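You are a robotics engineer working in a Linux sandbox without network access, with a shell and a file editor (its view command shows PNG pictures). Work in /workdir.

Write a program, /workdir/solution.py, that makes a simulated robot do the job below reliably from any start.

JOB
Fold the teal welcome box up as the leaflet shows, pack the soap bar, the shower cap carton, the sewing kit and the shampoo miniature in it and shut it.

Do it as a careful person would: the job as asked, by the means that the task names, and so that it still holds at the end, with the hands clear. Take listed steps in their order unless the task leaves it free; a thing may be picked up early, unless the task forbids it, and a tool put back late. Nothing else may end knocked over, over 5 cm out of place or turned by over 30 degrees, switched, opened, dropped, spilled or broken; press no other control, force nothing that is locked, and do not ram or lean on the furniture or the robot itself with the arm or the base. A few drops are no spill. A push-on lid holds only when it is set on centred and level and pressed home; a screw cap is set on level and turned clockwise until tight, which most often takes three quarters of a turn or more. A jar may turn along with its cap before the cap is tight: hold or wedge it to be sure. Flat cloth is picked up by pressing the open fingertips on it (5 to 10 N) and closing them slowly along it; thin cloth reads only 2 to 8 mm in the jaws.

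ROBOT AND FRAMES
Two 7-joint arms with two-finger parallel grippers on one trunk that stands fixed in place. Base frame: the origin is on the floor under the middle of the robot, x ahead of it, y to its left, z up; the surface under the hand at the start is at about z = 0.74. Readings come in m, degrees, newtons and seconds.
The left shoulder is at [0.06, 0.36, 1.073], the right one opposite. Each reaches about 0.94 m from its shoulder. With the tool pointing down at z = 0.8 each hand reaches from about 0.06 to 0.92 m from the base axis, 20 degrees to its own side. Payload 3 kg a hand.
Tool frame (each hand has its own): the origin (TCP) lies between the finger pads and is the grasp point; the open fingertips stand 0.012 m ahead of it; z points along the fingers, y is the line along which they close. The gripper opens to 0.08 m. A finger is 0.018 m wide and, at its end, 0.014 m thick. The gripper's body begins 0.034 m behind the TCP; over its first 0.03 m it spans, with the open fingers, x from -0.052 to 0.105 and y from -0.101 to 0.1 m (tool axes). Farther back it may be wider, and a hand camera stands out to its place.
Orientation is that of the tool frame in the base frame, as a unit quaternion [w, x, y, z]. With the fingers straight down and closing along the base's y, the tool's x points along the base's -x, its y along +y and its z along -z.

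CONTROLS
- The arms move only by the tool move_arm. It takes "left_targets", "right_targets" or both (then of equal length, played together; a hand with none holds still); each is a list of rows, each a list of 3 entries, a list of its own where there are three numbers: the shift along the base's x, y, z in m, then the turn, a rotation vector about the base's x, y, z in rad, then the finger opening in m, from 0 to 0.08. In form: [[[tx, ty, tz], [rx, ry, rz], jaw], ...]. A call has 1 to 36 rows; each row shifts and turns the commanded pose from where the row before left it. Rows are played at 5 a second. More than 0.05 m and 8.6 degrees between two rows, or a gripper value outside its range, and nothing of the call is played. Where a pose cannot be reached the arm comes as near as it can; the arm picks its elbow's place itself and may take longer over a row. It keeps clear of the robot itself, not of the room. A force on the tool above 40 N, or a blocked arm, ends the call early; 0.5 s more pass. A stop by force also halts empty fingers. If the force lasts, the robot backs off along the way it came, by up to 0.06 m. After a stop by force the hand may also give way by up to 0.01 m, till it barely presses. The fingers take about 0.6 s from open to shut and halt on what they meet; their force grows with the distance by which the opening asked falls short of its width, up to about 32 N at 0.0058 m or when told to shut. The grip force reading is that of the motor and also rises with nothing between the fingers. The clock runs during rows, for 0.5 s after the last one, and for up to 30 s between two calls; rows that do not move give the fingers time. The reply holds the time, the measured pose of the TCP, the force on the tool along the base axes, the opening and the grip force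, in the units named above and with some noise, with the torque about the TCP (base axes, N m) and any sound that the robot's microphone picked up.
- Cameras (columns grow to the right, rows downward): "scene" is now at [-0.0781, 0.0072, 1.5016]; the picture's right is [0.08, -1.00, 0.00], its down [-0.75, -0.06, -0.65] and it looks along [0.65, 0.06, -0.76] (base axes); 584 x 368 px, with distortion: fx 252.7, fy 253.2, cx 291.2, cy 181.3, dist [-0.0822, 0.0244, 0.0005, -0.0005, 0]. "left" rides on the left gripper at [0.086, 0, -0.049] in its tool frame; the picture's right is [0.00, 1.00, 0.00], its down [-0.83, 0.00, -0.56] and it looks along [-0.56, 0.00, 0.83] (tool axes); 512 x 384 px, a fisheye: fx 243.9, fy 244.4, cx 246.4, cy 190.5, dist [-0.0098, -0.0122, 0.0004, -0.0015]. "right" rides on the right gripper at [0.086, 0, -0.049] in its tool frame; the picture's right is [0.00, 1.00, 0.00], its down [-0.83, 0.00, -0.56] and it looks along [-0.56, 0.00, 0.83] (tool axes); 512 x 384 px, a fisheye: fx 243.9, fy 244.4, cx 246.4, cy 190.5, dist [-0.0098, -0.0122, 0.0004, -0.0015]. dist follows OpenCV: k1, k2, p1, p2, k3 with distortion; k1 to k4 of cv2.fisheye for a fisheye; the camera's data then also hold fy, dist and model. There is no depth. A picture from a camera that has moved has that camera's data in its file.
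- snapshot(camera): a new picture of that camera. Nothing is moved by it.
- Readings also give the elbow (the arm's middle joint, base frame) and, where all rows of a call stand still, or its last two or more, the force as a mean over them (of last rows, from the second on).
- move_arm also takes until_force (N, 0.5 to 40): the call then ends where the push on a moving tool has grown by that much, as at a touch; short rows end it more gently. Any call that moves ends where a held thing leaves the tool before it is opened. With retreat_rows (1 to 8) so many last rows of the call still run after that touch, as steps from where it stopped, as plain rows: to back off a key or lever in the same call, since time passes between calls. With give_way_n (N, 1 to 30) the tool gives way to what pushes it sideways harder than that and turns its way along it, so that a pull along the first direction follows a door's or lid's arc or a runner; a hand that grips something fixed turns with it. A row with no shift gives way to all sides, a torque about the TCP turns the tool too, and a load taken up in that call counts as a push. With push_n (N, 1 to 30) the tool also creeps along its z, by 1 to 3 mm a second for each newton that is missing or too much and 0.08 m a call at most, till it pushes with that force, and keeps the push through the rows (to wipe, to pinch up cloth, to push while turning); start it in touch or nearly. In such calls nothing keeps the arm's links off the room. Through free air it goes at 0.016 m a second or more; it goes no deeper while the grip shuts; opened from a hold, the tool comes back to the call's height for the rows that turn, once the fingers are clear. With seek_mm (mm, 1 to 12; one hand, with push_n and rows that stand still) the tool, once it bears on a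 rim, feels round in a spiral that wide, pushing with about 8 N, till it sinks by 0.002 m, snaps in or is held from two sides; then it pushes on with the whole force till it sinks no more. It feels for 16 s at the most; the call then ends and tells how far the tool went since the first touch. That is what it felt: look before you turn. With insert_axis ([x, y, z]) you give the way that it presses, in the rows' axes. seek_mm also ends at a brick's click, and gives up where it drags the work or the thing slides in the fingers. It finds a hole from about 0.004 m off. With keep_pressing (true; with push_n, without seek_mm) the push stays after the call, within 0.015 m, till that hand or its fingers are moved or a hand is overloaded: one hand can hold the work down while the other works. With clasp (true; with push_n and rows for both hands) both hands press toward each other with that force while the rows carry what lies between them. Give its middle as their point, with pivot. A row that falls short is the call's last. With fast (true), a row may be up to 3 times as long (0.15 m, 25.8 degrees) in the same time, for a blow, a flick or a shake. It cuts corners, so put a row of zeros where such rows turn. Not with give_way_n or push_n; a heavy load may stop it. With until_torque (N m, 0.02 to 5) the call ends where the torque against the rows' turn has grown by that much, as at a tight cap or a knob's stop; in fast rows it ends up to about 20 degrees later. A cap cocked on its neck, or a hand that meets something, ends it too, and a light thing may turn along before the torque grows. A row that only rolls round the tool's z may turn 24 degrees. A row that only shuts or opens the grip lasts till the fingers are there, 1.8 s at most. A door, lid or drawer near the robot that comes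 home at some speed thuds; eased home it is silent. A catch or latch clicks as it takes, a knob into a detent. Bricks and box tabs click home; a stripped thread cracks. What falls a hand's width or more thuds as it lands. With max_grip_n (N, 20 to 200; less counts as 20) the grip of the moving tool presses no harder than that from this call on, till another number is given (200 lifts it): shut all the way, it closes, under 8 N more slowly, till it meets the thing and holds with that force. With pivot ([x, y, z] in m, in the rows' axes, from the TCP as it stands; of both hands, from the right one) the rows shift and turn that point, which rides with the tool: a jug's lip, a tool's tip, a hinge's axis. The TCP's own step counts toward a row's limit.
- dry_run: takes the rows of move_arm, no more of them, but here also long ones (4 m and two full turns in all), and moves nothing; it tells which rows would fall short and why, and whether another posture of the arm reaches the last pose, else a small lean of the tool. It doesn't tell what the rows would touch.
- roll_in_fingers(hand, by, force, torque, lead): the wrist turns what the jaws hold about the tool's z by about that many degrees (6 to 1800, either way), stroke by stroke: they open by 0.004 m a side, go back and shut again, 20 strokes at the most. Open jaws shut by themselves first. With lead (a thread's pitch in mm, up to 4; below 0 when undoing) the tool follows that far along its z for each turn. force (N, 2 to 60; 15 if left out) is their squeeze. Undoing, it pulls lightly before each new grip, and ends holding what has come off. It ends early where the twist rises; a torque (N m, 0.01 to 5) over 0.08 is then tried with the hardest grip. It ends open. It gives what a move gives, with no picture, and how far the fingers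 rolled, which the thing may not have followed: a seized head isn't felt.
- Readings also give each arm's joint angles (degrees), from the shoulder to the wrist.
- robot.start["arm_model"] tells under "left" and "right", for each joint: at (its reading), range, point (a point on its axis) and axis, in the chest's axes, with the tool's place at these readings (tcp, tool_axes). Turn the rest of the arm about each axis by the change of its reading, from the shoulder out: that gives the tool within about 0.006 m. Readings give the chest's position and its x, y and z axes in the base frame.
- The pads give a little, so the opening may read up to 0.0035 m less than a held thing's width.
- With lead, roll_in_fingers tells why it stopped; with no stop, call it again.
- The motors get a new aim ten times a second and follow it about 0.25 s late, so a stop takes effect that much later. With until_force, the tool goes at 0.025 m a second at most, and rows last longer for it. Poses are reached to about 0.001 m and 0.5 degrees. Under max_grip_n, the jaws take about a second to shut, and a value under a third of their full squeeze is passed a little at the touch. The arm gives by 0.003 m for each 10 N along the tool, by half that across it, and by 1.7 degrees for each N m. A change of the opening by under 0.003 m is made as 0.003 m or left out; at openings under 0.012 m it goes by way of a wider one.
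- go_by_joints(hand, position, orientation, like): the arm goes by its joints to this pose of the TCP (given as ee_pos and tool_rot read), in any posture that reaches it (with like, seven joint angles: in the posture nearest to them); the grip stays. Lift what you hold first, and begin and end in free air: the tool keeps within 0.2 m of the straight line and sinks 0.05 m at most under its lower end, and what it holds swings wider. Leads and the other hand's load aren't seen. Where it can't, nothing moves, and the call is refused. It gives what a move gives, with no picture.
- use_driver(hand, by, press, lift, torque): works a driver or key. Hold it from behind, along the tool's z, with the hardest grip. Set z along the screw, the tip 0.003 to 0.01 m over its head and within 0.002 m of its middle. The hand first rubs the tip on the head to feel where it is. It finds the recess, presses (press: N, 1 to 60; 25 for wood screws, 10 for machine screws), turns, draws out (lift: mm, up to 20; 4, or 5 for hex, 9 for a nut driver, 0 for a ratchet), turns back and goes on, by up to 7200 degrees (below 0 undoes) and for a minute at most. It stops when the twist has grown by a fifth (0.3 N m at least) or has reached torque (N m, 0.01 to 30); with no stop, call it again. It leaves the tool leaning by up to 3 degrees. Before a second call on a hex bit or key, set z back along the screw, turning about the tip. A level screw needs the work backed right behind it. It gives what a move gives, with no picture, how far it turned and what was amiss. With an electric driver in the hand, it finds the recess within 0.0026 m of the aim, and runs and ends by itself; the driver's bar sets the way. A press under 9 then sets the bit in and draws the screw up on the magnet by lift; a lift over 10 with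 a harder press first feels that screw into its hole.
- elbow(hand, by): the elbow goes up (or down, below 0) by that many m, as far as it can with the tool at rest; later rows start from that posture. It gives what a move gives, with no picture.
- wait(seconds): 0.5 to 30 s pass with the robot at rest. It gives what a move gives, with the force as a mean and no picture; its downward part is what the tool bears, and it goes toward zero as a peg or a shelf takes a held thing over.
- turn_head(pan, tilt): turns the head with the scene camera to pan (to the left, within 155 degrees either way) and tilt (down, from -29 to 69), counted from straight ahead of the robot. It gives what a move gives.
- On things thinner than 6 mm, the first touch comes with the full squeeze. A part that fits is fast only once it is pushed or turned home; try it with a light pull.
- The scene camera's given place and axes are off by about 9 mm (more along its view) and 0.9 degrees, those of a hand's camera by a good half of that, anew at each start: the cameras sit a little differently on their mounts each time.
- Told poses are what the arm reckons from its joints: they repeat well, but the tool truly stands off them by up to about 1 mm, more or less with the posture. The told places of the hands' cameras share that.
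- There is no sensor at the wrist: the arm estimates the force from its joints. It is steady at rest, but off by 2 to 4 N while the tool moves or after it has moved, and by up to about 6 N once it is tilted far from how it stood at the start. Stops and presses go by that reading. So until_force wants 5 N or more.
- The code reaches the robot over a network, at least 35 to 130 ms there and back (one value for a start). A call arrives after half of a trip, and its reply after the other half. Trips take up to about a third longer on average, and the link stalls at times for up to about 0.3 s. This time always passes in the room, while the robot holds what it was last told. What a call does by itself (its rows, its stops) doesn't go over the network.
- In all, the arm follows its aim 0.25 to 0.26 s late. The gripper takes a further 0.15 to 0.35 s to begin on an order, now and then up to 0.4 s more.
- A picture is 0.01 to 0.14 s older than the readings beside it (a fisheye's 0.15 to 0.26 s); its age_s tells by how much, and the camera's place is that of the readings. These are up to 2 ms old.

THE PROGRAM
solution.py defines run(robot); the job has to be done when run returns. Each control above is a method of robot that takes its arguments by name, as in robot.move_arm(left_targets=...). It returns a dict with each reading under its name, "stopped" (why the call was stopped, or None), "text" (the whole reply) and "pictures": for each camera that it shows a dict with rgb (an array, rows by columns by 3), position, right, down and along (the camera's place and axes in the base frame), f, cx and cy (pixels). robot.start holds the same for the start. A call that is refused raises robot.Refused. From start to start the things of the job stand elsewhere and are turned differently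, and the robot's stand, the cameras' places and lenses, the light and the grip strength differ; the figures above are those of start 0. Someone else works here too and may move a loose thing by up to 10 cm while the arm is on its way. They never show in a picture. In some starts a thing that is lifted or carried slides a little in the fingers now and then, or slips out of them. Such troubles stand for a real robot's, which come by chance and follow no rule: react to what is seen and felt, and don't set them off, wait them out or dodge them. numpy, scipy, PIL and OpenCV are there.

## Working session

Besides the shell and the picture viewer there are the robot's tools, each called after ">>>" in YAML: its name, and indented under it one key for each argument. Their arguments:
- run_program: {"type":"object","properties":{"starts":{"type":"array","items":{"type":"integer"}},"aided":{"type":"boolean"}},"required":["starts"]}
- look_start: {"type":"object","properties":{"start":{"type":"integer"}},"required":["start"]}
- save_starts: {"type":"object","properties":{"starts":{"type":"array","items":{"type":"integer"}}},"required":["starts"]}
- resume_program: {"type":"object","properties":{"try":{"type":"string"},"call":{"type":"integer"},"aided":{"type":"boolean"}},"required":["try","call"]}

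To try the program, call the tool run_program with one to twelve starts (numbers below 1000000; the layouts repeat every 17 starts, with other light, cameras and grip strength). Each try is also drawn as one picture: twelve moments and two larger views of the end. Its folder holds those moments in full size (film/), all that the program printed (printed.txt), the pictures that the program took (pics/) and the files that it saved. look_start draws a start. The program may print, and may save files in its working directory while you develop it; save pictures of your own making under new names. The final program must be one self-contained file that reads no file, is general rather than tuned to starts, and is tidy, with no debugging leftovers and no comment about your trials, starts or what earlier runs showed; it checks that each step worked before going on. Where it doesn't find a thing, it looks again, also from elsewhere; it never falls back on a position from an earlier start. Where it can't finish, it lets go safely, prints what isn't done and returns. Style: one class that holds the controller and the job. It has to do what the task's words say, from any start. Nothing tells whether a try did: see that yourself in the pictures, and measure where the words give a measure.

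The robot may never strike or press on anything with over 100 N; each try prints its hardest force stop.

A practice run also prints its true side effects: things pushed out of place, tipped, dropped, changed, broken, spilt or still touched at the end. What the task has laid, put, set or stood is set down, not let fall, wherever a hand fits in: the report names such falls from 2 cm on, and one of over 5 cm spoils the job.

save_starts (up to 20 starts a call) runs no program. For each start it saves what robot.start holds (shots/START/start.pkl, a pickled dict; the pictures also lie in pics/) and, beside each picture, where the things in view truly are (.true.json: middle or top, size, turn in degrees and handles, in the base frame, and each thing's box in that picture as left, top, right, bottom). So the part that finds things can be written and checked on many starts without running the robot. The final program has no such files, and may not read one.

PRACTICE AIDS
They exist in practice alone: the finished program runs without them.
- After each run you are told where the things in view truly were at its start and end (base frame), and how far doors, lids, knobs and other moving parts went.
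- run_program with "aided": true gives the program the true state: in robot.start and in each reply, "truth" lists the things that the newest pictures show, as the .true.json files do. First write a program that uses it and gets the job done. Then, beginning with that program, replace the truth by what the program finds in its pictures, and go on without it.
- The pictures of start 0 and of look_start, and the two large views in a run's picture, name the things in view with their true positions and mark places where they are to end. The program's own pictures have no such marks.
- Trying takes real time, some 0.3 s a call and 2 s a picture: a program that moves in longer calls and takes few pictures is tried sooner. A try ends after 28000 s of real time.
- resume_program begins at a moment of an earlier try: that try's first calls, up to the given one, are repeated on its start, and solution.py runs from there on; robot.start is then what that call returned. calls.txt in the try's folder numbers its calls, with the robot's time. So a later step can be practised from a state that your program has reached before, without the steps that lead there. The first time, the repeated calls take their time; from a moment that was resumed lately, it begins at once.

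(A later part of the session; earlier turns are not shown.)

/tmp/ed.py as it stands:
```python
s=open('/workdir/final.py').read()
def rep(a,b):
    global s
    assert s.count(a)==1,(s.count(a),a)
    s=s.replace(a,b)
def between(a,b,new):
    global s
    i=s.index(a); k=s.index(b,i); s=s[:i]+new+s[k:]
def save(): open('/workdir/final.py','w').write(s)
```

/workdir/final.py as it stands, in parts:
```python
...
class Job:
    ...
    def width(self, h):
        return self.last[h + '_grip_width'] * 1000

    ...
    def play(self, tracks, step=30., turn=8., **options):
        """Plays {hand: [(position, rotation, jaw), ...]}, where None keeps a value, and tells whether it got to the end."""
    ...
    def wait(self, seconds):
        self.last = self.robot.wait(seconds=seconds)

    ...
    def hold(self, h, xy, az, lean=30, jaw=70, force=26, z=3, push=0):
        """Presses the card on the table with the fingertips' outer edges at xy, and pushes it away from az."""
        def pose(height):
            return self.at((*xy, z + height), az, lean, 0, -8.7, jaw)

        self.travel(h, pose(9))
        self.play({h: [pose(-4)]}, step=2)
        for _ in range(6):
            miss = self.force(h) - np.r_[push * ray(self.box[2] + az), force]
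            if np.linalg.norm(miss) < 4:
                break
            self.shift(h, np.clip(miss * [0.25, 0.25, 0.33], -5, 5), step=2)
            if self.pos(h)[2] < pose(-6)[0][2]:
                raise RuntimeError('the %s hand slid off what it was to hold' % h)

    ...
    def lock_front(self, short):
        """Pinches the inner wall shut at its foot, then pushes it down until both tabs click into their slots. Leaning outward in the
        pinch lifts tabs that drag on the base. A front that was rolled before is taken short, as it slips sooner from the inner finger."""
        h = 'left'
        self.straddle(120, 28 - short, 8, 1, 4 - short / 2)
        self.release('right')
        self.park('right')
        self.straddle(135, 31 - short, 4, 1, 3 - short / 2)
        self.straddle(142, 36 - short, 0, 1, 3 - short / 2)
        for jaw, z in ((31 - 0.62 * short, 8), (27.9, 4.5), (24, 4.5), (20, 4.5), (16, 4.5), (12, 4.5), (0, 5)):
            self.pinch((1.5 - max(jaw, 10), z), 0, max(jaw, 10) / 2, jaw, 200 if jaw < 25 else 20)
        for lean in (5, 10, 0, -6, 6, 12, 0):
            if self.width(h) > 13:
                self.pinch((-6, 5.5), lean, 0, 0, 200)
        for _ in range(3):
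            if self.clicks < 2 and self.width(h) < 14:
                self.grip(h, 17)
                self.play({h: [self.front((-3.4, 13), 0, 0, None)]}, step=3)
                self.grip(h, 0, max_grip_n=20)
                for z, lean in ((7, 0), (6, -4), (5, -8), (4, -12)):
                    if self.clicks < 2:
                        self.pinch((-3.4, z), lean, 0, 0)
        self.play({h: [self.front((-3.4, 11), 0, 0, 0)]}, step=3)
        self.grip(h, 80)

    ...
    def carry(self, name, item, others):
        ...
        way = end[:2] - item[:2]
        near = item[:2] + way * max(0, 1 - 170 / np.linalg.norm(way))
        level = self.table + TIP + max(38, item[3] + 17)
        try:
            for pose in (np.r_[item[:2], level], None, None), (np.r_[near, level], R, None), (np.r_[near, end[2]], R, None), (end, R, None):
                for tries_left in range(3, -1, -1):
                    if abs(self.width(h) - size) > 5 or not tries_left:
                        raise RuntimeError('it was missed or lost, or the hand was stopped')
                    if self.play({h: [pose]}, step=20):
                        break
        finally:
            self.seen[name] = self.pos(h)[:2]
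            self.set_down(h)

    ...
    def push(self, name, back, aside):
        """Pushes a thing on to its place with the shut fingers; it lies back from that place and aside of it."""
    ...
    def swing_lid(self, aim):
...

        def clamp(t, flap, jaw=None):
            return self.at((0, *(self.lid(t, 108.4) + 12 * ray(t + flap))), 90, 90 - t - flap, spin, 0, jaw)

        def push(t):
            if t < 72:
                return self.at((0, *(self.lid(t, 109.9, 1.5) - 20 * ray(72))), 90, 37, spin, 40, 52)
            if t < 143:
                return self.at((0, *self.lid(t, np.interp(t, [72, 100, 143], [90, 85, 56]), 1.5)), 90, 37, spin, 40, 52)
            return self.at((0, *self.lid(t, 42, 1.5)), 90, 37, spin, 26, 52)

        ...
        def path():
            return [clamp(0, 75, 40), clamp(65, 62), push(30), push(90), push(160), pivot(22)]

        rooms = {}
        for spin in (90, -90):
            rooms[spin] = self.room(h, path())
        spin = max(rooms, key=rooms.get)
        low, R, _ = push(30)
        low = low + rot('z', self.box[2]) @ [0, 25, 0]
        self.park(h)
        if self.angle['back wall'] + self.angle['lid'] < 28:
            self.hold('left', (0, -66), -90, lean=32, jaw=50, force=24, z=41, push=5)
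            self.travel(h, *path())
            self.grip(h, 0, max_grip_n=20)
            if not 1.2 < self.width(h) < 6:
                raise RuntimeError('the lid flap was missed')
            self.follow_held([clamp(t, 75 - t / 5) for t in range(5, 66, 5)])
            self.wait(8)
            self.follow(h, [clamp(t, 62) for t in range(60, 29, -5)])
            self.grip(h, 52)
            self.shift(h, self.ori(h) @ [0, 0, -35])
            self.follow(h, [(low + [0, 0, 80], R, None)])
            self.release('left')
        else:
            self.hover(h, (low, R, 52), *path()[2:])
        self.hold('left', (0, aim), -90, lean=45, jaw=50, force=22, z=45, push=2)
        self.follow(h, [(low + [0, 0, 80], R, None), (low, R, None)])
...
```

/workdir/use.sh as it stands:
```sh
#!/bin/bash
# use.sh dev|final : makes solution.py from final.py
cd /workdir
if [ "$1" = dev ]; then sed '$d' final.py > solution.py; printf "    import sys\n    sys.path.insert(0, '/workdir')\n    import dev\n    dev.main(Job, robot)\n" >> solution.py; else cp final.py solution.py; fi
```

```bash
cd /workdir && for d in runs/08[46]_start*; do echo -n "$(grep -cE 'lock_.gri:9(0[0-9]|1[0-9]).* w1[5-8]' $d/log.txt) "; done; echo; python - <<'EOF'
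exec(open('/tmp/ed.py').read())
rep("""        def clamp(t, flap, jaw=None):
            return""","""        def clamp(t, jaw=None):
            flap = 75 - t / 4
            return""")
rep("[clamp(0, 75, 40), clamp(65, 62), push(30)","[clamp(0, 40), clamp(65), push(30)")
rep("[clamp(t, 75 - t / 5) for t in range(5, 66, 5)]","[clamp(t) for t in range(5, 66, 5)]")
rep("[clamp(t, 62) for t in range(60, 29, -5)]","[clamp(t) for t in range(60, 29, -5)]")
rep("self.hold('left', (0, -66), -90, lean=32, jaw=50, force=24, z=41, push=5)","self.hold('left', (-45, -66.3), -90, lean=35, jaw=50, force=24, z=40.3, push=6)")
rep("""                    if self.play({h: [pose]}, step=20):
                        break
""","""                    if self.play({h: [pose]}, step=20):
                        break
                    self.wait(1.5)
""")
rep("""        for _ in range(3):
            if self.clicks < 2 and self.width(h) < 14:""","""        for _ in range(6):
            if self.clicks < 2 and self.width(h) < 14:""")
save()
EOF
./use.sh dev; python fake.py 3 2>&1 | head -3 | cut -c1-200; ./use.sh final; cmp final.py solution.py && echo same
```

```text
1 1 1 1 0 1 1 2 1 1 2 1 1 1 1 1 1 1 1 2 2 1 0 2 
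3    posture #194 ['fold_ears', 'fold_ear'] right [  3. -11.  13. 171.   8.  11.  -3.] room 3 [  3. -11.  13. 171.   8.  11.  -3.]
The box is folded, packed and shut.
end #815 0.0 real 5
same
```

>>> run_program:
  starts: [117,118,119,120,121,122,123,124,125,126,127,128]

```text
start 117: the program ran to its end; ended at 1667 s after 941 calls; force stops 1, the hardest at 40 N; side effects: none; picture: runs/087_start117/film.png
truly, at the start (base frame, m): teal welcome box middle [0.485, -0.091, 0.741], turned -88.0 degrees; soap bar middle [0.447, 0.3, 0.752], turned -27.0 degrees; teal welcome box inside top [0.486, -0.091, 0.743], turned -88.0 degrees; shower cap carton middle [0.528, 0.252, 0.752], turned -36.0 degrees; sewing kit middle [0.404, 0.228, 0.752], turned -34.0 degrees; shampoo miniature middle [0.482, 0.18, 0.752], turned -25.0 degrees; amenity tray middle [0.465, 0.24, 0.745], turned -31.0 degrees; teal welcome box left front ear middle [0.4, 0.023, 0.741], turned to -0.0 degrees (shut 90.0, open 0.0); teal welcome box front wall middle [0.405, -0.094, 0.741], turned to -0.0 degrees (shut 90.0, open 0.0); teal welcome box wall top middle [0.381, -0.095, 0.741], turned to 0.0 degrees (shut 90.0, open 0.0); teal welcome box inner wall middle [0.358, -0.095, 0.741], turned to 0.0 degrees (shut 90.0, open 0.0); teal welcome box left side middle [0.481, 0.026, 0.741], turned to 0.0 degrees (shut 90.0, open 0.0); teal welcome box left back ear middle [0.56, 0.028, 0.741], turned to 0.0 degrees (shut 90.0, open 0.0); teal welcome box back wall middle [0.565, -0.089, 0.741], turned to -0.0 degrees (shut 90.0, open 0.0); teal welcome box right front ear middle [0.407, -0.211, 0.741], turned to -0.0 degrees (shut 90.0, open 0.0); teal welcome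 box right side middle [0.488, -0.209, 0.741], turned to 0.0 degrees (shut 90.0, open 0.0)
truly, at the end (base frame, m): teal welcome box middle [0.543, -0.192, 0.741], turned -160.0 degrees; teal welcome box inside top [0.543, -0.194, 0.743], turned -160.0 degrees; teal welcome box right lid wing middle [0.46, -0.227, 0.768], turned to 96.8 degrees (shut 90.0, open 0.0); teal welcome box back wall middle [0.564, -0.248, 0.762], turned to 86.9 degrees (shut 90.0, open 0.0); teal welcome box right side middle [0.452, -0.225, 0.762], turned to 90.2 degrees (shut 90.0, open 0.0); amenity tray middle [0.465, 0.24, 0.745], turned -31.0 degrees; teal welcome box lid middle [0.545, -0.199, 0.782], turned to 93.1 degrees (shut 90.0, open 0.0); teal welcome box wall top middle [0.524, -0.139, 0.783], turned to 88.4 degrees (shut 90.0, open 0.0); teal welcome box lid flap middle [0.526, -0.147, 0.766], turned to 84.6 degrees (shut 90.0, open 0.0); plant bay light switch middle [0.86, -0.605, 1.084], turned to 18.0 degrees (shut 0.0, open 18.0); teal welcome box inner wall middle [0.525, -0.142, 0.763], turned to 92.2 degrees (shut 90.0, open 0.0); teal welcome box front wall middle [0.522, -0.136, 0.762], turned to 89.4 degrees (shut 90.0, open 0.0); teal welcome box left lid wing middle [0.629, -0.165, 0.768], turned to 96.3 degrees (shut 90.0, open 0.0)
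truly, parts that move: teal welcome box left front ear turns from 90 (shut) to 0 (open) degrees: -0 at the start, -53.5 to 146.8 on the way, 89.5 at the end; teal welcome box front wall turns from 90 (shut) to 0 (open) degrees: -0 at the start, -0.3 to 91.2 on the way, 89.4 at the end; teal welcome box wall top turns from 90 (shut) to 0 (open) degrees: 0 at the start, -0.2 to 98.4 on the way, 88.4 at the end; teal welcome box inner wall turns from 90 (shut) to 0 (open) degrees: 0 at the start, -1.4 to 108.9 on the way, 92.2 at the end; teal welcome box left side turns from 90 (shut) to 0 (open) degrees: 0 at the start, 0 to 152.9 on the way, 90.7 at the end; teal welcome box left back ear turns from 90 (shut) to 0 (open) degrees: 0 at the start, -53.5 to 146.1 on the way, 89.3 at the end; teal welcome box back wall turns from 90 (shut) to 0 (open) degrees: -0 at the start, -0 to 90.6 on the way, 86.9 at the end; teal welcome box right front ear turns from 90 (shut) to 0 (open) degrees: -0 at the start, -68.2 to 148.3 on the way, 89.5 at the end
The right side: the right hand was stopped.
The right side: the edge slipped off the pad.
The front wall: the edge slipped off the pad.
The lid flap: the edge slipped off the pad.
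The shampoo miniature: it is not where it was.
The box is folded, packed and shut.

start 118: the program ran to its end; ended at 1466 s after 832 calls; force stops 1, the hardest at 40 N; side effects: none; picture: runs/087_start118/film.png
truly, at the start (base frame, m): teal welcome box middle [0.417, -0.292, 0.741], turned -151.0 degrees; soap bar middle [0.509, 0.055, 0.752], turned 101.0 degrees; teal welcome box inside top [0.418, -0.293, 0.743], turned -151.0 degrees; shower cap carton middle [0.496, 0.148, 0.752], turned 92.0 degrees; sewing kit middle [0.592, 0.066, 0.752], turned 94.0 degrees; shampoo miniature middle [0.581, 0.157, 0.752], turned 103.0 degrees; amenity tray middle [0.545, 0.107, 0.745], turned 97.0 degrees; teal welcome box left back ear middle [0.558, -0.304, 0.741], turned to 0.0 degrees (shut 90.0, open 0.0); teal welcome box left side middle [0.52, -0.235, 0.741], turned to 0.0 degrees (shut 90.0, open 0.0); teal welcome box left lid wing middle [0.587, -0.377, 0.741], turned to 0.0 degrees (shut 90.0, open 0.0); teal welcome box back wall middle [0.456, -0.362, 0.741], turned to -0.0 degrees (shut 90.0, open 0.0); teal welcome box lid middle [0.493, -0.427, 0.741], turned to -0.0 degrees (shut 90.0, open 0.0); teal welcome box left front ear middle [0.48, -0.164, 0.741], turned to -0.0 degrees (shut 90.0, open 0.0); teal welcome box lid flap middle [0.527, -0.488, 0.741], turned to -0.0 degrees (shut 90.0, open 0.0); teal welcome box front wall middle [0.378, -0.222, 0.741], turned to -0.0 degrees (shut 90.0, open 0.0); box leaflet middle [0.842, -0.21, 0.873], turned -101.0 degrees
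truly, at the end (base frame, m): teal welcome box middle [0.505, -0.164, 0.741], turned -161.0 degrees; teal welcome box inside top [0.506, -0.166, 0.743], turned -161.0 degrees; teal welcome box back wall middle [0.525, -0.221, 0.762], turned to 86.9 degrees (shut 90.0, open 0.0); teal welcome box right side middle [0.414, -0.195, 0.762], turned to 90.2 degrees (shut 90.0, open 0.0); teal welcome box lid middle [0.508, -0.171, 0.782], turned to 93.1 degrees (shut 90.0, open 0.0); teal welcome box wall top middle [0.487, -0.111, 0.783], turned to 88.6 degrees (shut 90.0, open 0.0); plant bay light switch middle [0.81, -0.755, 1.084], turned to 18.0 degrees (shut 0.0, open 18.0); teal welcome box lid flap middle [0.49, -0.118, 0.766], turned to 84.6 degrees (shut 90.0, open 0.0)
truly, parts that move: teal welcome box left back ear turns from 90 (shut) to 0 (open) degrees: 0 at the start, -57.1 to 145 on the way, 89.3 at the end; teal welcome box left side turns from 90 (shut) to 0 (open) degrees: 0 at the start, 0 to 153.9 on the way, 90.5 at the end; teal welcome box left lid wing turns from 90 (shut) to 0 (open) degrees: 0 at the start, 0 to 161.9 on the way, 95.5 at the end; teal welcome box back wall turns from 90 (shut) to 0 (open) degrees: -0 at the start, -0.4 to 90.6 on the way, 86.9 at the end; teal welcome box lid turns from 90 (shut) to 0 (open) degrees: -0 at the start, -0 to 93.2 on the way, 93.1 at the end; teal welcome box left front ear turns from 90 (shut) to 0 (open) degrees: -0 at the start, -57.1 to 142.1 on the way, 89.5 at the end; teal welcome box lid flap turns from 90 (shut) to 0 (open) degrees: -0 at the start, -0 to 101.6 on the way, 84.6 at the end; teal welcome box front wall turns from 90 (shut) to 0 (open) degrees: -0 at the start, -0 to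 91.1 on the way, 89.3 at the end
The left side: the edge slipped off the pad.
The left side: the left hand was stopped.
The right side: the edge slipped off the pad.
The box is folded, packed and shut.

start 119: the program ran to its end; ended at 1531 s after 854 calls; force stops 0; side effects: none; picture: runs/087_start119/film.png
truly, at the start (base frame, m): teal welcome box middle [0.593, -0.138, 0.741], turned 149.0 degrees; soap bar middle [0.491, 0.291, 0.752], turned 42.0 degrees; teal welcome box inside top [0.592, -0.14, 0.743], turned 149.0 degrees; shower cap carton middle [0.565, 0.35, 0.752], turned 33.0 degrees; sewing kit middle [0.543, 0.226, 0.752], turned 35.0 degrees; shampoo miniature middle [0.616, 0.282, 0.752], turned 44.0 degrees; amenity tray middle [0.554, 0.287, 0.745], turned 38.0 degrees; teal welcome box right side middle [0.492, -0.078, 0.741], turned to 0.0 degrees (shut 90.0, open 0.0); teal welcome box right back ear middle [0.452, -0.146, 0.741], turned to 0.0 degrees (shut 90.0, open 0.0); teal welcome box back wall middle [0.552, -0.207, 0.741], turned to -0.0 degrees (shut 90.0, open 0.0); teal welcome box right front ear middle [0.535, -0.008, 0.741], turned to -0.0 degrees (shut 90.0, open 0.0); teal welcome box right lid wing middle [0.42, -0.217, 0.741], turned to 0.0 degrees (shut 90.0, open 0.0); teal welcome box front wall middle [0.634, -0.07, 0.741], turned to -0.0 degrees (shut 90.0, open 0.0); teal welcome box lid middle [0.513, -0.27, 0.741], turned to -0.0 degrees (shut 90.0, open 0.0); teal welcome box wall top middle [0.646, -0.049, 0.741], turned to 0.0 degrees (shut 90.0, open 0.0); teal welcome box inner wall middle [0.658, -0.029, 0.741], turned to 0.0 degrees (shut 90.0, open 0.0)
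truly, at the end (base frame, m): teal welcome box middle [0.523, -0.198, 0.741], turned -161.0 degrees; teal welcome box inside top [0.524, -0.2, 0.743], turned -161.0 degrees; amenity tray middle [0.554, 0.287, 0.745], turned 38.0 degrees; teal welcome box back wall middle [0.543, -0.255, 0.762], turned to 86.9 degrees (shut 90.0, open 0.0); teal welcome box right side middle [0.432, -0.23, 0.762], turned to 90.7 degrees (shut 90.0, open 0.0); teal welcome box lid middle [0.525, -0.205, 0.782], turned to 93.1 degrees (shut 90.0, open 0.0); teal welcome box wall top middle [0.505, -0.145, 0.783], turned to 88.4 degrees (shut 90.0, open 0.0); teal welcome box lid flap middle [0.507, -0.153, 0.766], turned to 84.6 degrees (shut 90.0, open 0.0); teal welcome box inner wall middle [0.506, -0.148, 0.763], turned to 92.3 degrees (shut 90.0, open 0.0); teal welcome box left lid wing middle [0.61, -0.173, 0.768], turned to 95.3 degrees (shut 90.0, open 0.0); teal welcome box front wall middle [0.504, -0.142, 0.762], turned to 89.4 degrees (shut 90.0, open 0.0); teal welcome box left side middle [0.614, -0.167, 0.762], turned to 90.6 degrees (shut 90.0, open 0.0)
truly, parts that move: teal welcome box right side turns from 90 (shut) to 0 (open) degrees: 0 at the start, 0 to 155.8 on the way, 90.7 at the end; teal welcome box right back ear turns from 90 (shut) to 0 (open) degrees: 0 at the start, -63.4 to 144.7 on the way, 89.3 at the end; teal welcome box back wall turns from 90 (shut) to 0 (open) degrees: -0 at the start, -0.3 to 90.6 on the way, 86.9 at the end; teal welcome box right front ear turns from 90 (shut) to 0 (open) degrees: -0 at the start, -63.4 to 148.5 on the way, 89.5 at the end; teal welcome box right lid wing turns from 90 (shut) to 0 (open) degrees: 0 at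 the start, 0 to 162.8 on the way, 96 at the end; teal welcome box front wall turns from 90 (shut) to 0 (open) degrees: -0 at the start, -0 to 90.7 on the way, 89.4 at the end; teal welcome box lid turns from 90 (shut) to 0 (open) degrees: -0 at the start, -0 to 93.2 on the way, 93.1 at the end; teal welcome box wall top turns from 90 (shut) to 0 (open) degrees: 0 at the start, -0.2 to 98.7 on the way, 88.4 at the end
The box is folded, packed and shut.

start 120: the program ran to its end; ended at 1363 s after 787 calls; force stops 1, the hardest at 40 N; side effects: none; picture: runs/087_start120/film.png
truly, at the start (base frame, m): teal welcome box middle [0.646, -0.239, 0.741], turned 21.0 degrees; soap bar middle [0.66, 0.212, 0.752], turned 107.0 degrees; teal welcome box inside top [0.646, -0.238, 0.743], turned 21.0 degrees; shower cap carton middle [0.639, 0.303, 0.752], turned 98.0 degrees; sewing kit middle [0.742, 0.231, 0.752], turned 100.0 degrees; shampoo miniature middle [0.722, 0.321, 0.752], turned 109.0 degrees; teal welcome box left lid wing middle [0.49, -0.131, 0.741], turned to 0.0 degrees (shut 90.0, open 0.0); teal welcome box left back ear middle [0.509, -0.207, 0.741], turned to 0.0 degrees (shut 90.0, open 0.0); teal welcome box lid middle [0.591, -0.095, 0.741], turned to -0.0 degrees (shut 90.0, open 0.0); teal welcome box back wall middle [0.618, -0.165, 0.741], turned to -0.0 degrees (shut 90.0, open 0.0); teal welcome box left side middle [0.537, -0.281, 0.741], turned to 0.0 degrees (shut 90.0, open 0.0); teal welcome box lid flap middle [0.566, -0.03, 0.741], turned to -0.0 degrees (shut 90.0, open 0.0); amenity tray middle [0.691, 0.267, 0.745], turned 103.0 degrees; teal welcome box left front ear middle [0.566, -0.357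, 0.741], turned to -0.0 degrees (shut 90.0, open 0.0); teal welcome box right lid wing middle [0.69, -0.055, 0.741], turned to 0.0 degrees (shut 90.0, open 0.0); teal welcome box right back ear middle [0.727, -0.124, 0.741], turned to 0.0 degrees (shut 90.0, open 0.0)
truly, at the end (base frame, m): teal welcome box middle [0.515, -0.162, 0.742], turned -161.0 degrees; soap bar middle [0.66, 0.212, 0.752], turned 107.0 degrees; teal welcome box inside top [0.516, -0.163, 0.743], turned -161.0 degrees; shower cap carton middle [0.639, 0.303, 0.752], turned 98.0 degrees; sewing kit middle [0.742, 0.231, 0.752], turned 100.0 degrees; shampoo miniature middle [0.722, 0.321, 0.752], turned 109.0 degrees; teal welcome box right lid wing middle [0.482, -0.34, 0.757], turned to 95.7 degrees (shut 90.0, open 0.0); teal welcome box lid flap middle [0.589, -0.371, 0.751], turned to 30.1 degrees (shut 90.0, open 0.0); teal welcome box lid middle [0.567, -0.307, 0.742], turned to 0.3 degrees (shut 90.0, open 0.0); teal welcome box right back ear middle [0.466, -0.241, 0.761], turned to 83.6 degrees (shut 90.0, open 0.0); teal welcome box back wall middle [0.542, -0.237, 0.742], turned to 0.1 degrees (shut 90.0, open 0.0); teal welcome box left lid wing middle [0.653, -0.279, 0.757], turned to 96.0 degrees (shut 90.0, open 0.0); teal welcome box right side middle [0.425, -0.194, 0.762], turned to 91.0 degrees (shut 90.0, open 0.0); teal welcome box left back ear middle [0.603, -0.192, 0.762], turned to 85.2 degrees (shut 90.0, open 0.0); amenity tray middle [0.691, 0.267, 0.745], turned 103.0 degrees; teal welcome box wall top middle [0.497, -0.109, 0.783], turned to 79.5 degrees (shut 90.0, open 0.0)
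truly, parts that move: teal welcome box left lid wing turns from 90 (shut) to 0 (open) degrees: 0 at the start, 0 to 160.7 on the way, 96 at the end; teal welcome box left back ear turns from 90 (shut) to 0 (open) degrees: 0 at the start, -50.3 to 145.3 on the way, 85.2 at the end; teal welcome box lid turns from 90 (shut) to 0 (open) degrees: -0 at the start, -0 to 0.9 on the way, 0.3 at the end; teal welcome box back wall turns from 90 (shut) to 0 (open) degrees: -0 at the start, -0.4 to 2.7 on the way, 0.1 at the end; teal welcome box left side turns from 90 (shut) to 0 (open) degrees: 0 at the start, 0 to 151.9 on the way, 90.7 at the end; teal welcome box lid flap turns from 90 (shut) to 0 (open) degrees: -0 at the start, -0 to 56.2 on the way, 30.1 at the end; teal welcome box left front ear turns from 90 (shut) to 0 (open) degrees: -0 at the start, -50.3 to 143 on the way, 89.5 at the end; teal welcome box right lid wing turns from 90 (shut) to 0 (open) degrees: 0 at the start, 0 to 160.2 on the way, 95.7 at the end
The right side: the edge slipped off the pad.
The left side: the edge slipped off the pad.
The left lid wing: it found no way there; nothing moved.
The right lid wing: the edge slipped off the pad.
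The lid flap: the edge slipped off the pad.
The lid flap: the edge slipped off the pad.
The lid flap: the edge slipped off the pad.
The lid flap: the edge slipped off the pad.
The lid flap: the edge slipped off the pad.
Trouble while trying to raise the lid's wings and flap: the lid flap does not stay up.
Trouble while trying to raise the lid's wings and flap: the right camera could not be brought over the work.
Trouble while trying to raise the lid's wings and flap: the right camera could not be brought over the work.
Trouble while trying to raise the lid's wings and flap: the right camera could not be brought over the work.
Not done: raise the lid's wings and flap, pack the four things, shut the lid.

start 121: the program ran to its end; ended at 1564 s after 871 calls; force stops 0; side effects: none; picture: runs/087_start121/film.png
truly, at the start (base frame, m): teal welcome box middle [0.547, -0.031, 0.741], turned -132.0 degrees; soap bar middle [0.717, 0.282, 0.752], turned -128.0 degrees; teal welcome box inside top [0.548, -0.032, 0.743], turned -132.0 degrees; shower cap carton middle [0.654, 0.212, 0.752], turned -137.0 degrees; sewing kit middle [0.654, 0.338, 0.752], turned -135.0 degrees; shampoo miniature middle [0.592, 0.27, 0.752], turned -126.0 degrees; teal welcome box right side middle [0.468, -0.118, 0.741], turned to 0.0 degrees (shut 90.0, open 0.0); amenity tray middle [0.654, 0.276, 0.745], turned -132.0 degrees; teal welcome box right back ear middle [0.527, -0.171, 0.741], turned to 0.0 degrees (shut 90.0, open 0.0); teal welcome box back wall middle [0.606, -0.085, 0.741], turned to -0.0 degrees (shut 90.0, open 0.0); teal welcome box right front ear middle [0.408, -0.063, 0.741], turned to -0.0 degrees (shut 90.0, open 0.0); teal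 welcome box front wall middle [0.488, 0.022, 0.741], turned to -0.0 degrees (shut 90.0, open 0.0); teal welcome box wall top middle [0.47, 0.038, 0.741], turned to 0.0 degrees (shut 90.0, open 0.0); teal welcome box right lid wing middle [0.591, -0.216, 0.741], turned to 0.0 degrees (shut 90.0, open 0.0); teal welcome box inner wall middle [0.453, 0.054, 0.741], turned to 0.0 degrees (shut 90.0, open 0.0); teal welcome box lid middle [0.661, -0.135, 0.741], turned to -0.0 degrees (shut 90.0, open 0.0)
truly, at the end (base frame, m): teal welcome box middle [0.543, -0.185, 0.741], turned -160.0 degrees; teal welcome box inside top [0.543, -0.187, 0.743], turned -160.0 degrees; teal welcome box back wall middle [0.563, -0.242, 0.762], turned to 86.9 degrees (shut 90.0, open 0.0); teal welcome box right side middle [0.452, -0.218, 0.762], turned to 90.6 degrees (shut 90.0, open 0.0); teal welcome box lid middle [0.545, -0.192, 0.782], turned to 93.1 degrees (shut 90.0, open 0.0); amenity tray middle [0.654, 0.276, 0.745], turned -132.0 degrees; teal welcome box wall top middle [0.524, -0.132, 0.783], turned to 89.0 degrees (shut 90.0, open 0.0); teal welcome box lid flap middle [0.527, -0.14, 0.766], turned to 84.5 degrees (shut 90.0, open 0.0); teal welcome box inner wall middle [0.525, -0.136, 0.763], turned to 91.7 degrees (shut 90.0, open 0.0); teal welcome box front wall middle [0.523, -0.129, 0.762], turned to 89.4 degrees (shut 90.0, open 0.0); teal welcome box left lid wing middle [0.629, -0.159, 0.768], turned to 96.6 degrees (shut 90.0, open 0.0)
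truly, parts that move: teal welcome box right side turns from 90 (shut) to 0 (open) degrees: 0 at the start, 0 to 155.3 on the way, 90.6 at the end; teal welcome box right back ear turns from 90 (shut) to 0 (open) degrees: 0 at the start, -61.7 to 143.4 on the way, 89.3 at the end; teal welcome box back wall turns from 90 (shut) to 0 (open) degrees: -0 at the start, -0.5 to 90.6 on the way, 86.9 at the end; teal welcome box right front ear turns from 90 (shut) to 0 (open) degrees: -0 at the start, -61.7 to 143.6 on the way, 89.5 at the end; teal welcome box front wall turns from 90 (shut) to 0 (open) degrees: -0 at the start, -0 to 90.7 on the way, 89.4 at the end; teal welcome box wall top turns from 90 (shut) to 0 (open) degrees: 0 at the start, -0.2 to 98.6 on the way, 89 at the end; teal welcome box right lid wing turns from 90 (shut) to 0 (open) degrees: 0 at the start, 0 to 162.5 on the way, 95.7 at the end; teal welcome box inner wall turns from 90 (shut) to 0 (open) degrees: 0 at the start, -1.1 to 110.1 on the way, 91.7 at the end
The left side: the edge slipped off the pad.
The box is folded, packed and shut.

start 122: the program ran to its end; ended at 1684 s after 949 calls; force stops 4, the hardest at 40 N; side effects: none; picture: runs/087_start122/film.png
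truly, at the start (base frame, m): teal welcome box middle [0.417, -0.181, 0.741], turned 89.0 degrees; soap bar middle [0.442, 0.247, 0.752], turned 32.0 degrees; teal welcome box inside top [0.416, -0.181, 0.743], turned 89.0 degrees; shower cap carton middle [0.525, 0.292, 0.752], turned 23.0 degrees; sewing kit middle [0.483, 0.173, 0.752], turned 25.0 degrees; shampoo miniature middle [0.564, 0.217, 0.752], turned 34.0 degrees; teal welcome box wall top middle [0.521, -0.183, 0.741], turned to 0.0 degrees (shut 90.0, open 0.0); teal welcome box front wall middle [0.497, -0.183, 0.741], turned to 0.0 degrees (shut 90.0, open 0.0); teal welcome box inner wall middle [0.544, -0.184, 0.741], turned to 0.0 degrees (shut 90.0, open 0.0); teal welcome box right front ear middle [0.501, -0.066, 0.741], turned to 0.0 degrees (shut 90.0, open 0.0); teal welcome box right side middle [0.42, -0.064, 0.741], turned to -0.0 degrees (shut 90.0, open 0.0); teal welcome box left front ear middle [0.497, -0.3, 0.741], turned to 0.0 degrees (shut 90.0, open 0.0); teal welcome box back wall middle [0.338, -0.18, 0.741], turned to 0.0 degrees (shut 90.0, open 0.0); teal welcome box right back ear middle [0.341, -0.063, 0.741], turned to 0.0 degrees (shut 90.0, open 0.0); teal welcome box left side middle [0.415, -0.298, 0.741], turned to -0.0 degrees (shut 90.0, open 0.0); amenity tray middle [0.504, 0.232, 0.745], turned 28.0 degrees
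truly, at the end (base frame, m): teal welcome box middle [0.501, -0.19, 0.741], turned -160.0 degrees; teal welcome box inside top [0.502, -0.192, 0.743], turned -160.0 degrees; teal welcome box back wall middle [0.521, -0.247, 0.762], turned to 86.9 degrees (shut 90.0, open 0.0); teal welcome box right side middle [0.41, -0.222, 0.762], turned to 90.4 degrees (shut 90.0, open 0.0); amenity tray middle [0.504, 0.232, 0.745], turned 28.0 degrees; teal welcome box lid middle [0.504, -0.197, 0.782], turned to 93.1 degrees (shut 90.0, open 0.0); plant bay light switch middle [0.81, -0.655, 1.084], turned to 18.0 degrees (shut 0.0, open 18.0); teal welcome box wall top middle [0.482, -0.137, 0.783], turned to 88.2 degrees (shut 90.0, open 0.0); teal welcome box lid flap middle [0.485, -0.145, 0.766], turned to 84.6 degrees (shut 90.0, open 0.0); teal welcome box inner wall middle [0.483, -0.14, 0.763], turned to 92.5 degrees (shut 90.0, open 0.0); teal welcome box front wall middle [0.481, -0.134, 0.762], turned to 89.4 degrees (shut 90.0, open 0.0); teal welcome box left side middle [0.592, -0.158, 0.762], turned to 90.4 degrees (shut 90.0, open 0.0)
truly, parts that move: teal welcome box wall top turns from 90 (shut) to 0 (open) degrees: 0 at the start, -0.2 to 98.3 on the way, 88.2 at the end; teal welcome box front wall turns from 90 (shut) to 0 (open) degrees: 0 at the start, 0 to 91.2 on the way, 89.4 at the end; teal welcome box inner wall turns from 90 (shut) to 0 (open) degrees: 0 at the start, 0 to 110.9 on the way, 92.5 at the end; teal welcome box right front ear turns from 90 (shut) to 0 (open) degrees: 0 at the start, -54 to 148.2 on the way, 89.5 at the end; teal welcome box right side turns from 90 (shut) to 0 (open) degrees: -0 at the start, -0 to 152.9 on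 the way, 90.4 at the end; teal welcome box left front ear turns from 90 (shut) to 0 (open) degrees: 0 at the start, -48.9 to 144.6 on the way, 89.5 at the end; teal welcome box back wall turns from 90 (shut) to 0 (open) degrees: 0 at the start, -0.4 to 90.6 on the way, 86.9 at the end; teal welcome box right back ear turns from 90 (shut) to 0 (open) degrees: 0 at the start, -53.9 to 144.5 on the way, 89.3 at the end
The right side: the right hand was stopped.
The right side: the right hand was stopped.
The right side: the right hand was stopped.
The right side: the right hand was stopped.
The left side: the edge slipped off the pad.
The lid flap: the edge slipped off the pad.
The box is folded, packed and shut.

start 123: the program ran to its end; ended at 1507 s after 827 calls; force stops 0; side effects: none; picture: runs/087_start123/film.png
truly, at the start (base frame, m): teal welcome box middle [0.496, -0.241, 0.741], turned -175.0 degrees; soap bar middle [0.632, 0.102, 0.752], turned 163.0 degrees; teal welcome box inside top [0.496, -0.242, 0.743], turned -175.0 degrees; shower cap carton middle [0.544, 0.136, 0.752], turned 154.0 degrees; sewing kit middle [0.662, 0.181, 0.752], turned 156.0 degrees; shampoo miniature middle [0.576, 0.214, 0.752], turned 165.0 degrees; amenity tray middle [0.604, 0.159, 0.745], turned 159.0 degrees; teal welcome box front wall middle [0.488, -0.161, 0.741], turned to -0.0 degrees (shut 90.0, open 0.0); teal welcome box wall top middle [0.486, -0.137, 0.741], turned to 0.0 degrees (shut 90.0, open 0.0); teal welcome box inner wall middle [0.484, -0.114, 0.741], turned to 0.0 degrees (shut 90.0, open 0.0); teal welcome box left front ear middle [0.604, -0.149, 0.741], turned to -0.0 degrees (shut 90.0, open 0.0); teal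 welcome box left side middle [0.612, -0.23, 0.741], turned to 0.0 degrees (shut 90.0, open 0.0); teal welcome box right front ear middle [0.372, -0.17, 0.741], turned to -0.0 degrees (shut 90.0, open 0.0); teal welcome box back wall middle [0.503, -0.32, 0.741], turned to -0.0 degrees (shut 90.0, open 0.0); teal welcome box right side middle [0.379, -0.252, 0.741], turned to -0.0 degrees (shut 90.0, open 0.0); teal welcome box left back ear middle [0.619, -0.308, 0.741], turned to 0.0 degrees (shut 90.0, open 0.0)
truly, at the end (base frame, m): teal welcome box middle [0.542, -0.186, 0.741], turned -160.0 degrees; teal welcome box inside top [0.542, -0.188, 0.743], turned -160.0 degrees; teal welcome box back wall middle [0.562, -0.243, 0.762], turned to 86.9 degrees (shut 90.0, open 0.0); teal welcome box right side middle [0.451, -0.219, 0.762], turned to 91.2 degrees (shut 90.0, open 0.0); teal welcome box lid middle [0.544, -0.193, 0.782], turned to 93.1 degrees (shut 90.0, open 0.0); teal welcome box wall top middle [0.523, -0.134, 0.783], turned to 89.1 degrees (shut 90.0, open 0.0); teal welcome box lid flap middle [0.525, -0.141, 0.766], turned to 84.5 degrees (shut 90.0, open 0.0); teal welcome box inner wall middle [0.524, -0.137, 0.763], turned to 91.6 degrees (shut 90.0, open 0.0); teal welcome box front wall middle [0.522, -0.131, 0.762], turned to 89.4 degrees (shut 90.0, open 0.0); teal welcome box left lid wing middle [0.629, -0.16, 0.768], turned to 95.4 degrees (shut 90.0, open 0.0)
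truly, parts that move: teal welcome box front wall turns from 90 (shut) to 0 (open) degrees: -0 at the start, -0 to 91 on the way, 89.4 at the end; teal welcome box wall top turns from 90 (shut) to 0 (open) degrees: 0 at the start, -0.2 to 94.7 on the way, 89.1 at the end; teal welcome box inner wall turns from 90 (shut) to 0 (open) degrees: 0 at the start, -1.1 to 109 on the way, 91.6 at the end; teal welcome box left front ear turns from 90 (shut) to 0 (open) degrees: -0 at the start, -59.4 to 150.9 on the way, 89.5 at the end; teal welcome box left side turns from 90 (shut) to 0 (open) degrees: 0 at the start, 0 to 154.6 on the way, 90.2 at the end; teal welcome box right front ear turns from 90 (shut) to 0 (open) degrees: -0 at the start, -66.3 to 145.6 on the way, 89.5 at the end; teal welcome box back wall turns from 90 (shut) to 0 (open) degrees: -0 at the start, -0.1 to 90.6 on the way, 86.9 at the end; teal welcome box right side turns from 90 (shut) to 0 (open) degrees: -0 at the start, -0 to 156.7 on the way, 91.2 at the end
The box is folded, packed and shut.

start 124: the program ran to its end; ended at 1246 s after 670 calls; force stops 1, the hardest at 40 N; side effects: none; picture: runs/087_start124/film.png
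truly, at the start (base frame, m): teal welcome box middle [0.605, -0.351, 0.741], turned -9.0 degrees; soap bar middle [0.594, 0.169, 0.752], turned -49.0 degrees; teal welcome box inside top [0.605, -0.35, 0.743], turned -9.0 degrees; shower cap carton middle [0.651, 0.094, 0.752], turned -58.0 degrees; sewing kit middle [0.527, 0.118, 0.752], turned -56.0 degrees; shampoo miniature middle [0.582, 0.044, 0.752], turned -47.0 degrees; teal welcome box front wall middle [0.592, -0.43, 0.741], turned to -0.0 degrees (shut 90.0, open 0.0); teal welcome box wall top middle [0.588, -0.453, 0.741], turned to 0.0 degrees (shut 90.0, open 0.0); teal welcome box back wall middle [0.618, -0.272, 0.741], turned to -0.0 degrees (shut 90.0, open 0.0); teal welcome box left side middle [0.489, -0.332, 0.741], turned to 0.0 degrees (shut 90.0, open 0.0); teal welcome box inner wall middle [0.584, -0.477, 0.741], turned to 0.0 degrees (shut 90.0, open 0.0); teal welcome box right side middle [0.721, -0.37, 0.741], turned to 0.0 degrees (shut 90.0, open 0.0); teal welcome box left front ear middle [0.476, -0.413, 0.741], turned to -0.0 degrees (shut 90.0, open 0.0); teal welcome box left back ear middle [0.503, -0.254, 0.741], turned to 0.0 degrees (shut 90.0, open 0.0); teal welcome box right front ear middle [0.707, -0.45, 0.741], turned to -0.0 degrees (shut 90.0, open 0.0); teal welcome box right back ear middle [0.733, -0.292, 0.741], turned to 0.0 degrees (shut 90.0, open 0.0)
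truly, at the end (base frame, m): teal welcome box middle [0.551, -0.217, 0.742], turned -161.0 degrees; soap bar middle [0.594, 0.169, 0.752], turned -49.0 degrees; teal welcome box inside top [0.551, -0.219, 0.743], turned -161.0 degrees; shower cap carton middle [0.651, 0.094, 0.752], turned -58.0 degrees; sewing kit middle [0.527, 0.118, 0.752], turned -56.0 degrees; shampoo miniature middle [0.582, 0.044, 0.752], turned -47.0 degrees; teal welcome box right lid wing middle [0.501, -0.4, 0.742], turned to 0.1 degrees (shut 90.0, open 0.0); teal welcome box lid flap middle [0.624, -0.429, 0.742], turned to 0.1 degrees (shut 90.0, open 0.0); teal welcome box right back ear middle [0.5, -0.296, 0.762], turned to 84.6 degrees (shut 90.0, open 0.0); teal welcome box lid middle [0.601, -0.363, 0.742], turned to 0.0 degrees (shut 90.0, open 0.0); teal welcome box right side middle [0.459, -0.248, 0.762], turned to 89.7 degrees (shut 90.0, open 0.0); teal welcome box back wall middle [0.577, -0.292, 0.742], turned to -0.0 degrees (shut 90.0, open 0.0); teal welcome box left back ear middle [0.639, -0.248, 0.762], turned to 83.2 degrees (shut 90.0, open 0.0); teal welcome box left lid wing middle [0.703, -0.33, 0.742], turned to 0.4 degrees (shut 90.0, open 0.0); teal welcome box wall top middle [0.533, -0.164, 0.784], turned to 74.1 degrees (shut 90.0, open 0.0); teal welcome box inner wall middle [0.534, -0.168, 0.764], turned to 104.5 degrees (shut 90.0, open 0.0)
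truly, parts that move: teal welcome box front wall turns from 90 (shut) to 0 (open) degrees: -0 at the start, -0 to 90.8 on the way, 89.5 at the end; teal welcome box wall top turns from 90 (shut) to 0 (open) degrees: 0 at the start, -0.2 to 98.2 on the way, 74.1 at the end; teal welcome box back wall turns from 90 (shut) to 0 (open) degrees: -0 at the start, -1.1 to 6.5 on the way, -0 at the end; teal welcome box left side turns from 90 (shut) to 0 (open) degrees: 0 at the start, 0 to 154 on the way, 90.9 at the end; teal welcome box inner wall turns from 90 (shut) to 0 (open) degrees: 0 at the start, -1.8 to 118.7 on the way, 104.5 at the end; teal welcome box right side turns from 90 (shut) to 0 (open) degrees: 0 at the start, 0 to 151.4 on the way, 89.7 at the end; teal welcome box left front ear turns from 90 (shut) to 0 (open) degrees: -0 at the start, -57.3 to 145.6 on the way, 89.5 at the end; teal welcome box left back ear turns from 90 (shut) to 0 (open) degrees: 0 at the start, -57.3 to 141.8 on the way, 83.2 at the end
The front wall: the edge slipped off the pad.
Trouble while trying to roll the front wall over: the tabs did not click.
Trouble while trying to roll the front wall over: the tabs did not click.
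Trouble while trying to roll the front wall over: the tabs did not click.
Trouble while trying to roll the front wall over: the tabs did not click.
Not done: roll the front wall over, raise the lid's wings and flap, pack the four things, shut the lid.

start 125: the program ran to its end; ended at 1576 s after 876 calls; force stops 1, the hardest at 40 N; side effects: none; picture: runs/087_start125/film.png
truly, at the start (base frame, m): teal welcome box middle [0.572, -0.337, 0.741], turned -147.0 degrees; soap bar middle [0.609, 0.032, 0.752], turned -156.0 degrees; teal welcome box inside top [0.573, -0.338, 0.743], turned -147.0 degrees; shower cap carton middle [0.521, -0.001, 0.752], turned -165.0 degrees; sewing kit middle [0.58, 0.111, 0.752], turned -163.0 degrees; shampoo miniature middle [0.493, 0.08, 0.752], turned -154.0 degrees; teal welcome box front wall middle [0.529, -0.27, 0.741], turned to -0.0 degrees (shut 90.0, open 0.0); teal welcome box back wall middle [0.615, -0.404, 0.741], turned to -0.0 degrees (shut 90.0, open 0.0); amenity tray middle [0.551, 0.056, 0.745], turned -160.0 degrees; teal welcome box right side middle [0.473, -0.4, 0.741], turned to 0.0 degrees (shut 90.0, open 0.0); teal welcome box wall top middle [0.516, -0.25, 0.741], turned to 0.0 degrees (shut 90.0, open 0.0); teal welcome box inner wall middle [0.503, -0.23, 0.741], turned to 0.0 degrees (shut 90.0, open 0.0); teal welcome box right front ear middle [0.43, -0.331, 0.741], turned to -0.0 degrees (shut 90.0, open 0.0); teal welcome box right back ear middle [0.516, -0.466, 0.741], turned to 0.0 degrees (shut 90.0, open 0.0); teal welcome box left side middle [0.671, -0.274, 0.741], turned to 0.0 degrees (shut 90.0, open 0.0); teal welcome box left front ear middle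 [0.627, -0.205, 0.741], turned to -0.0 degrees (shut 90.0, open 0.0)
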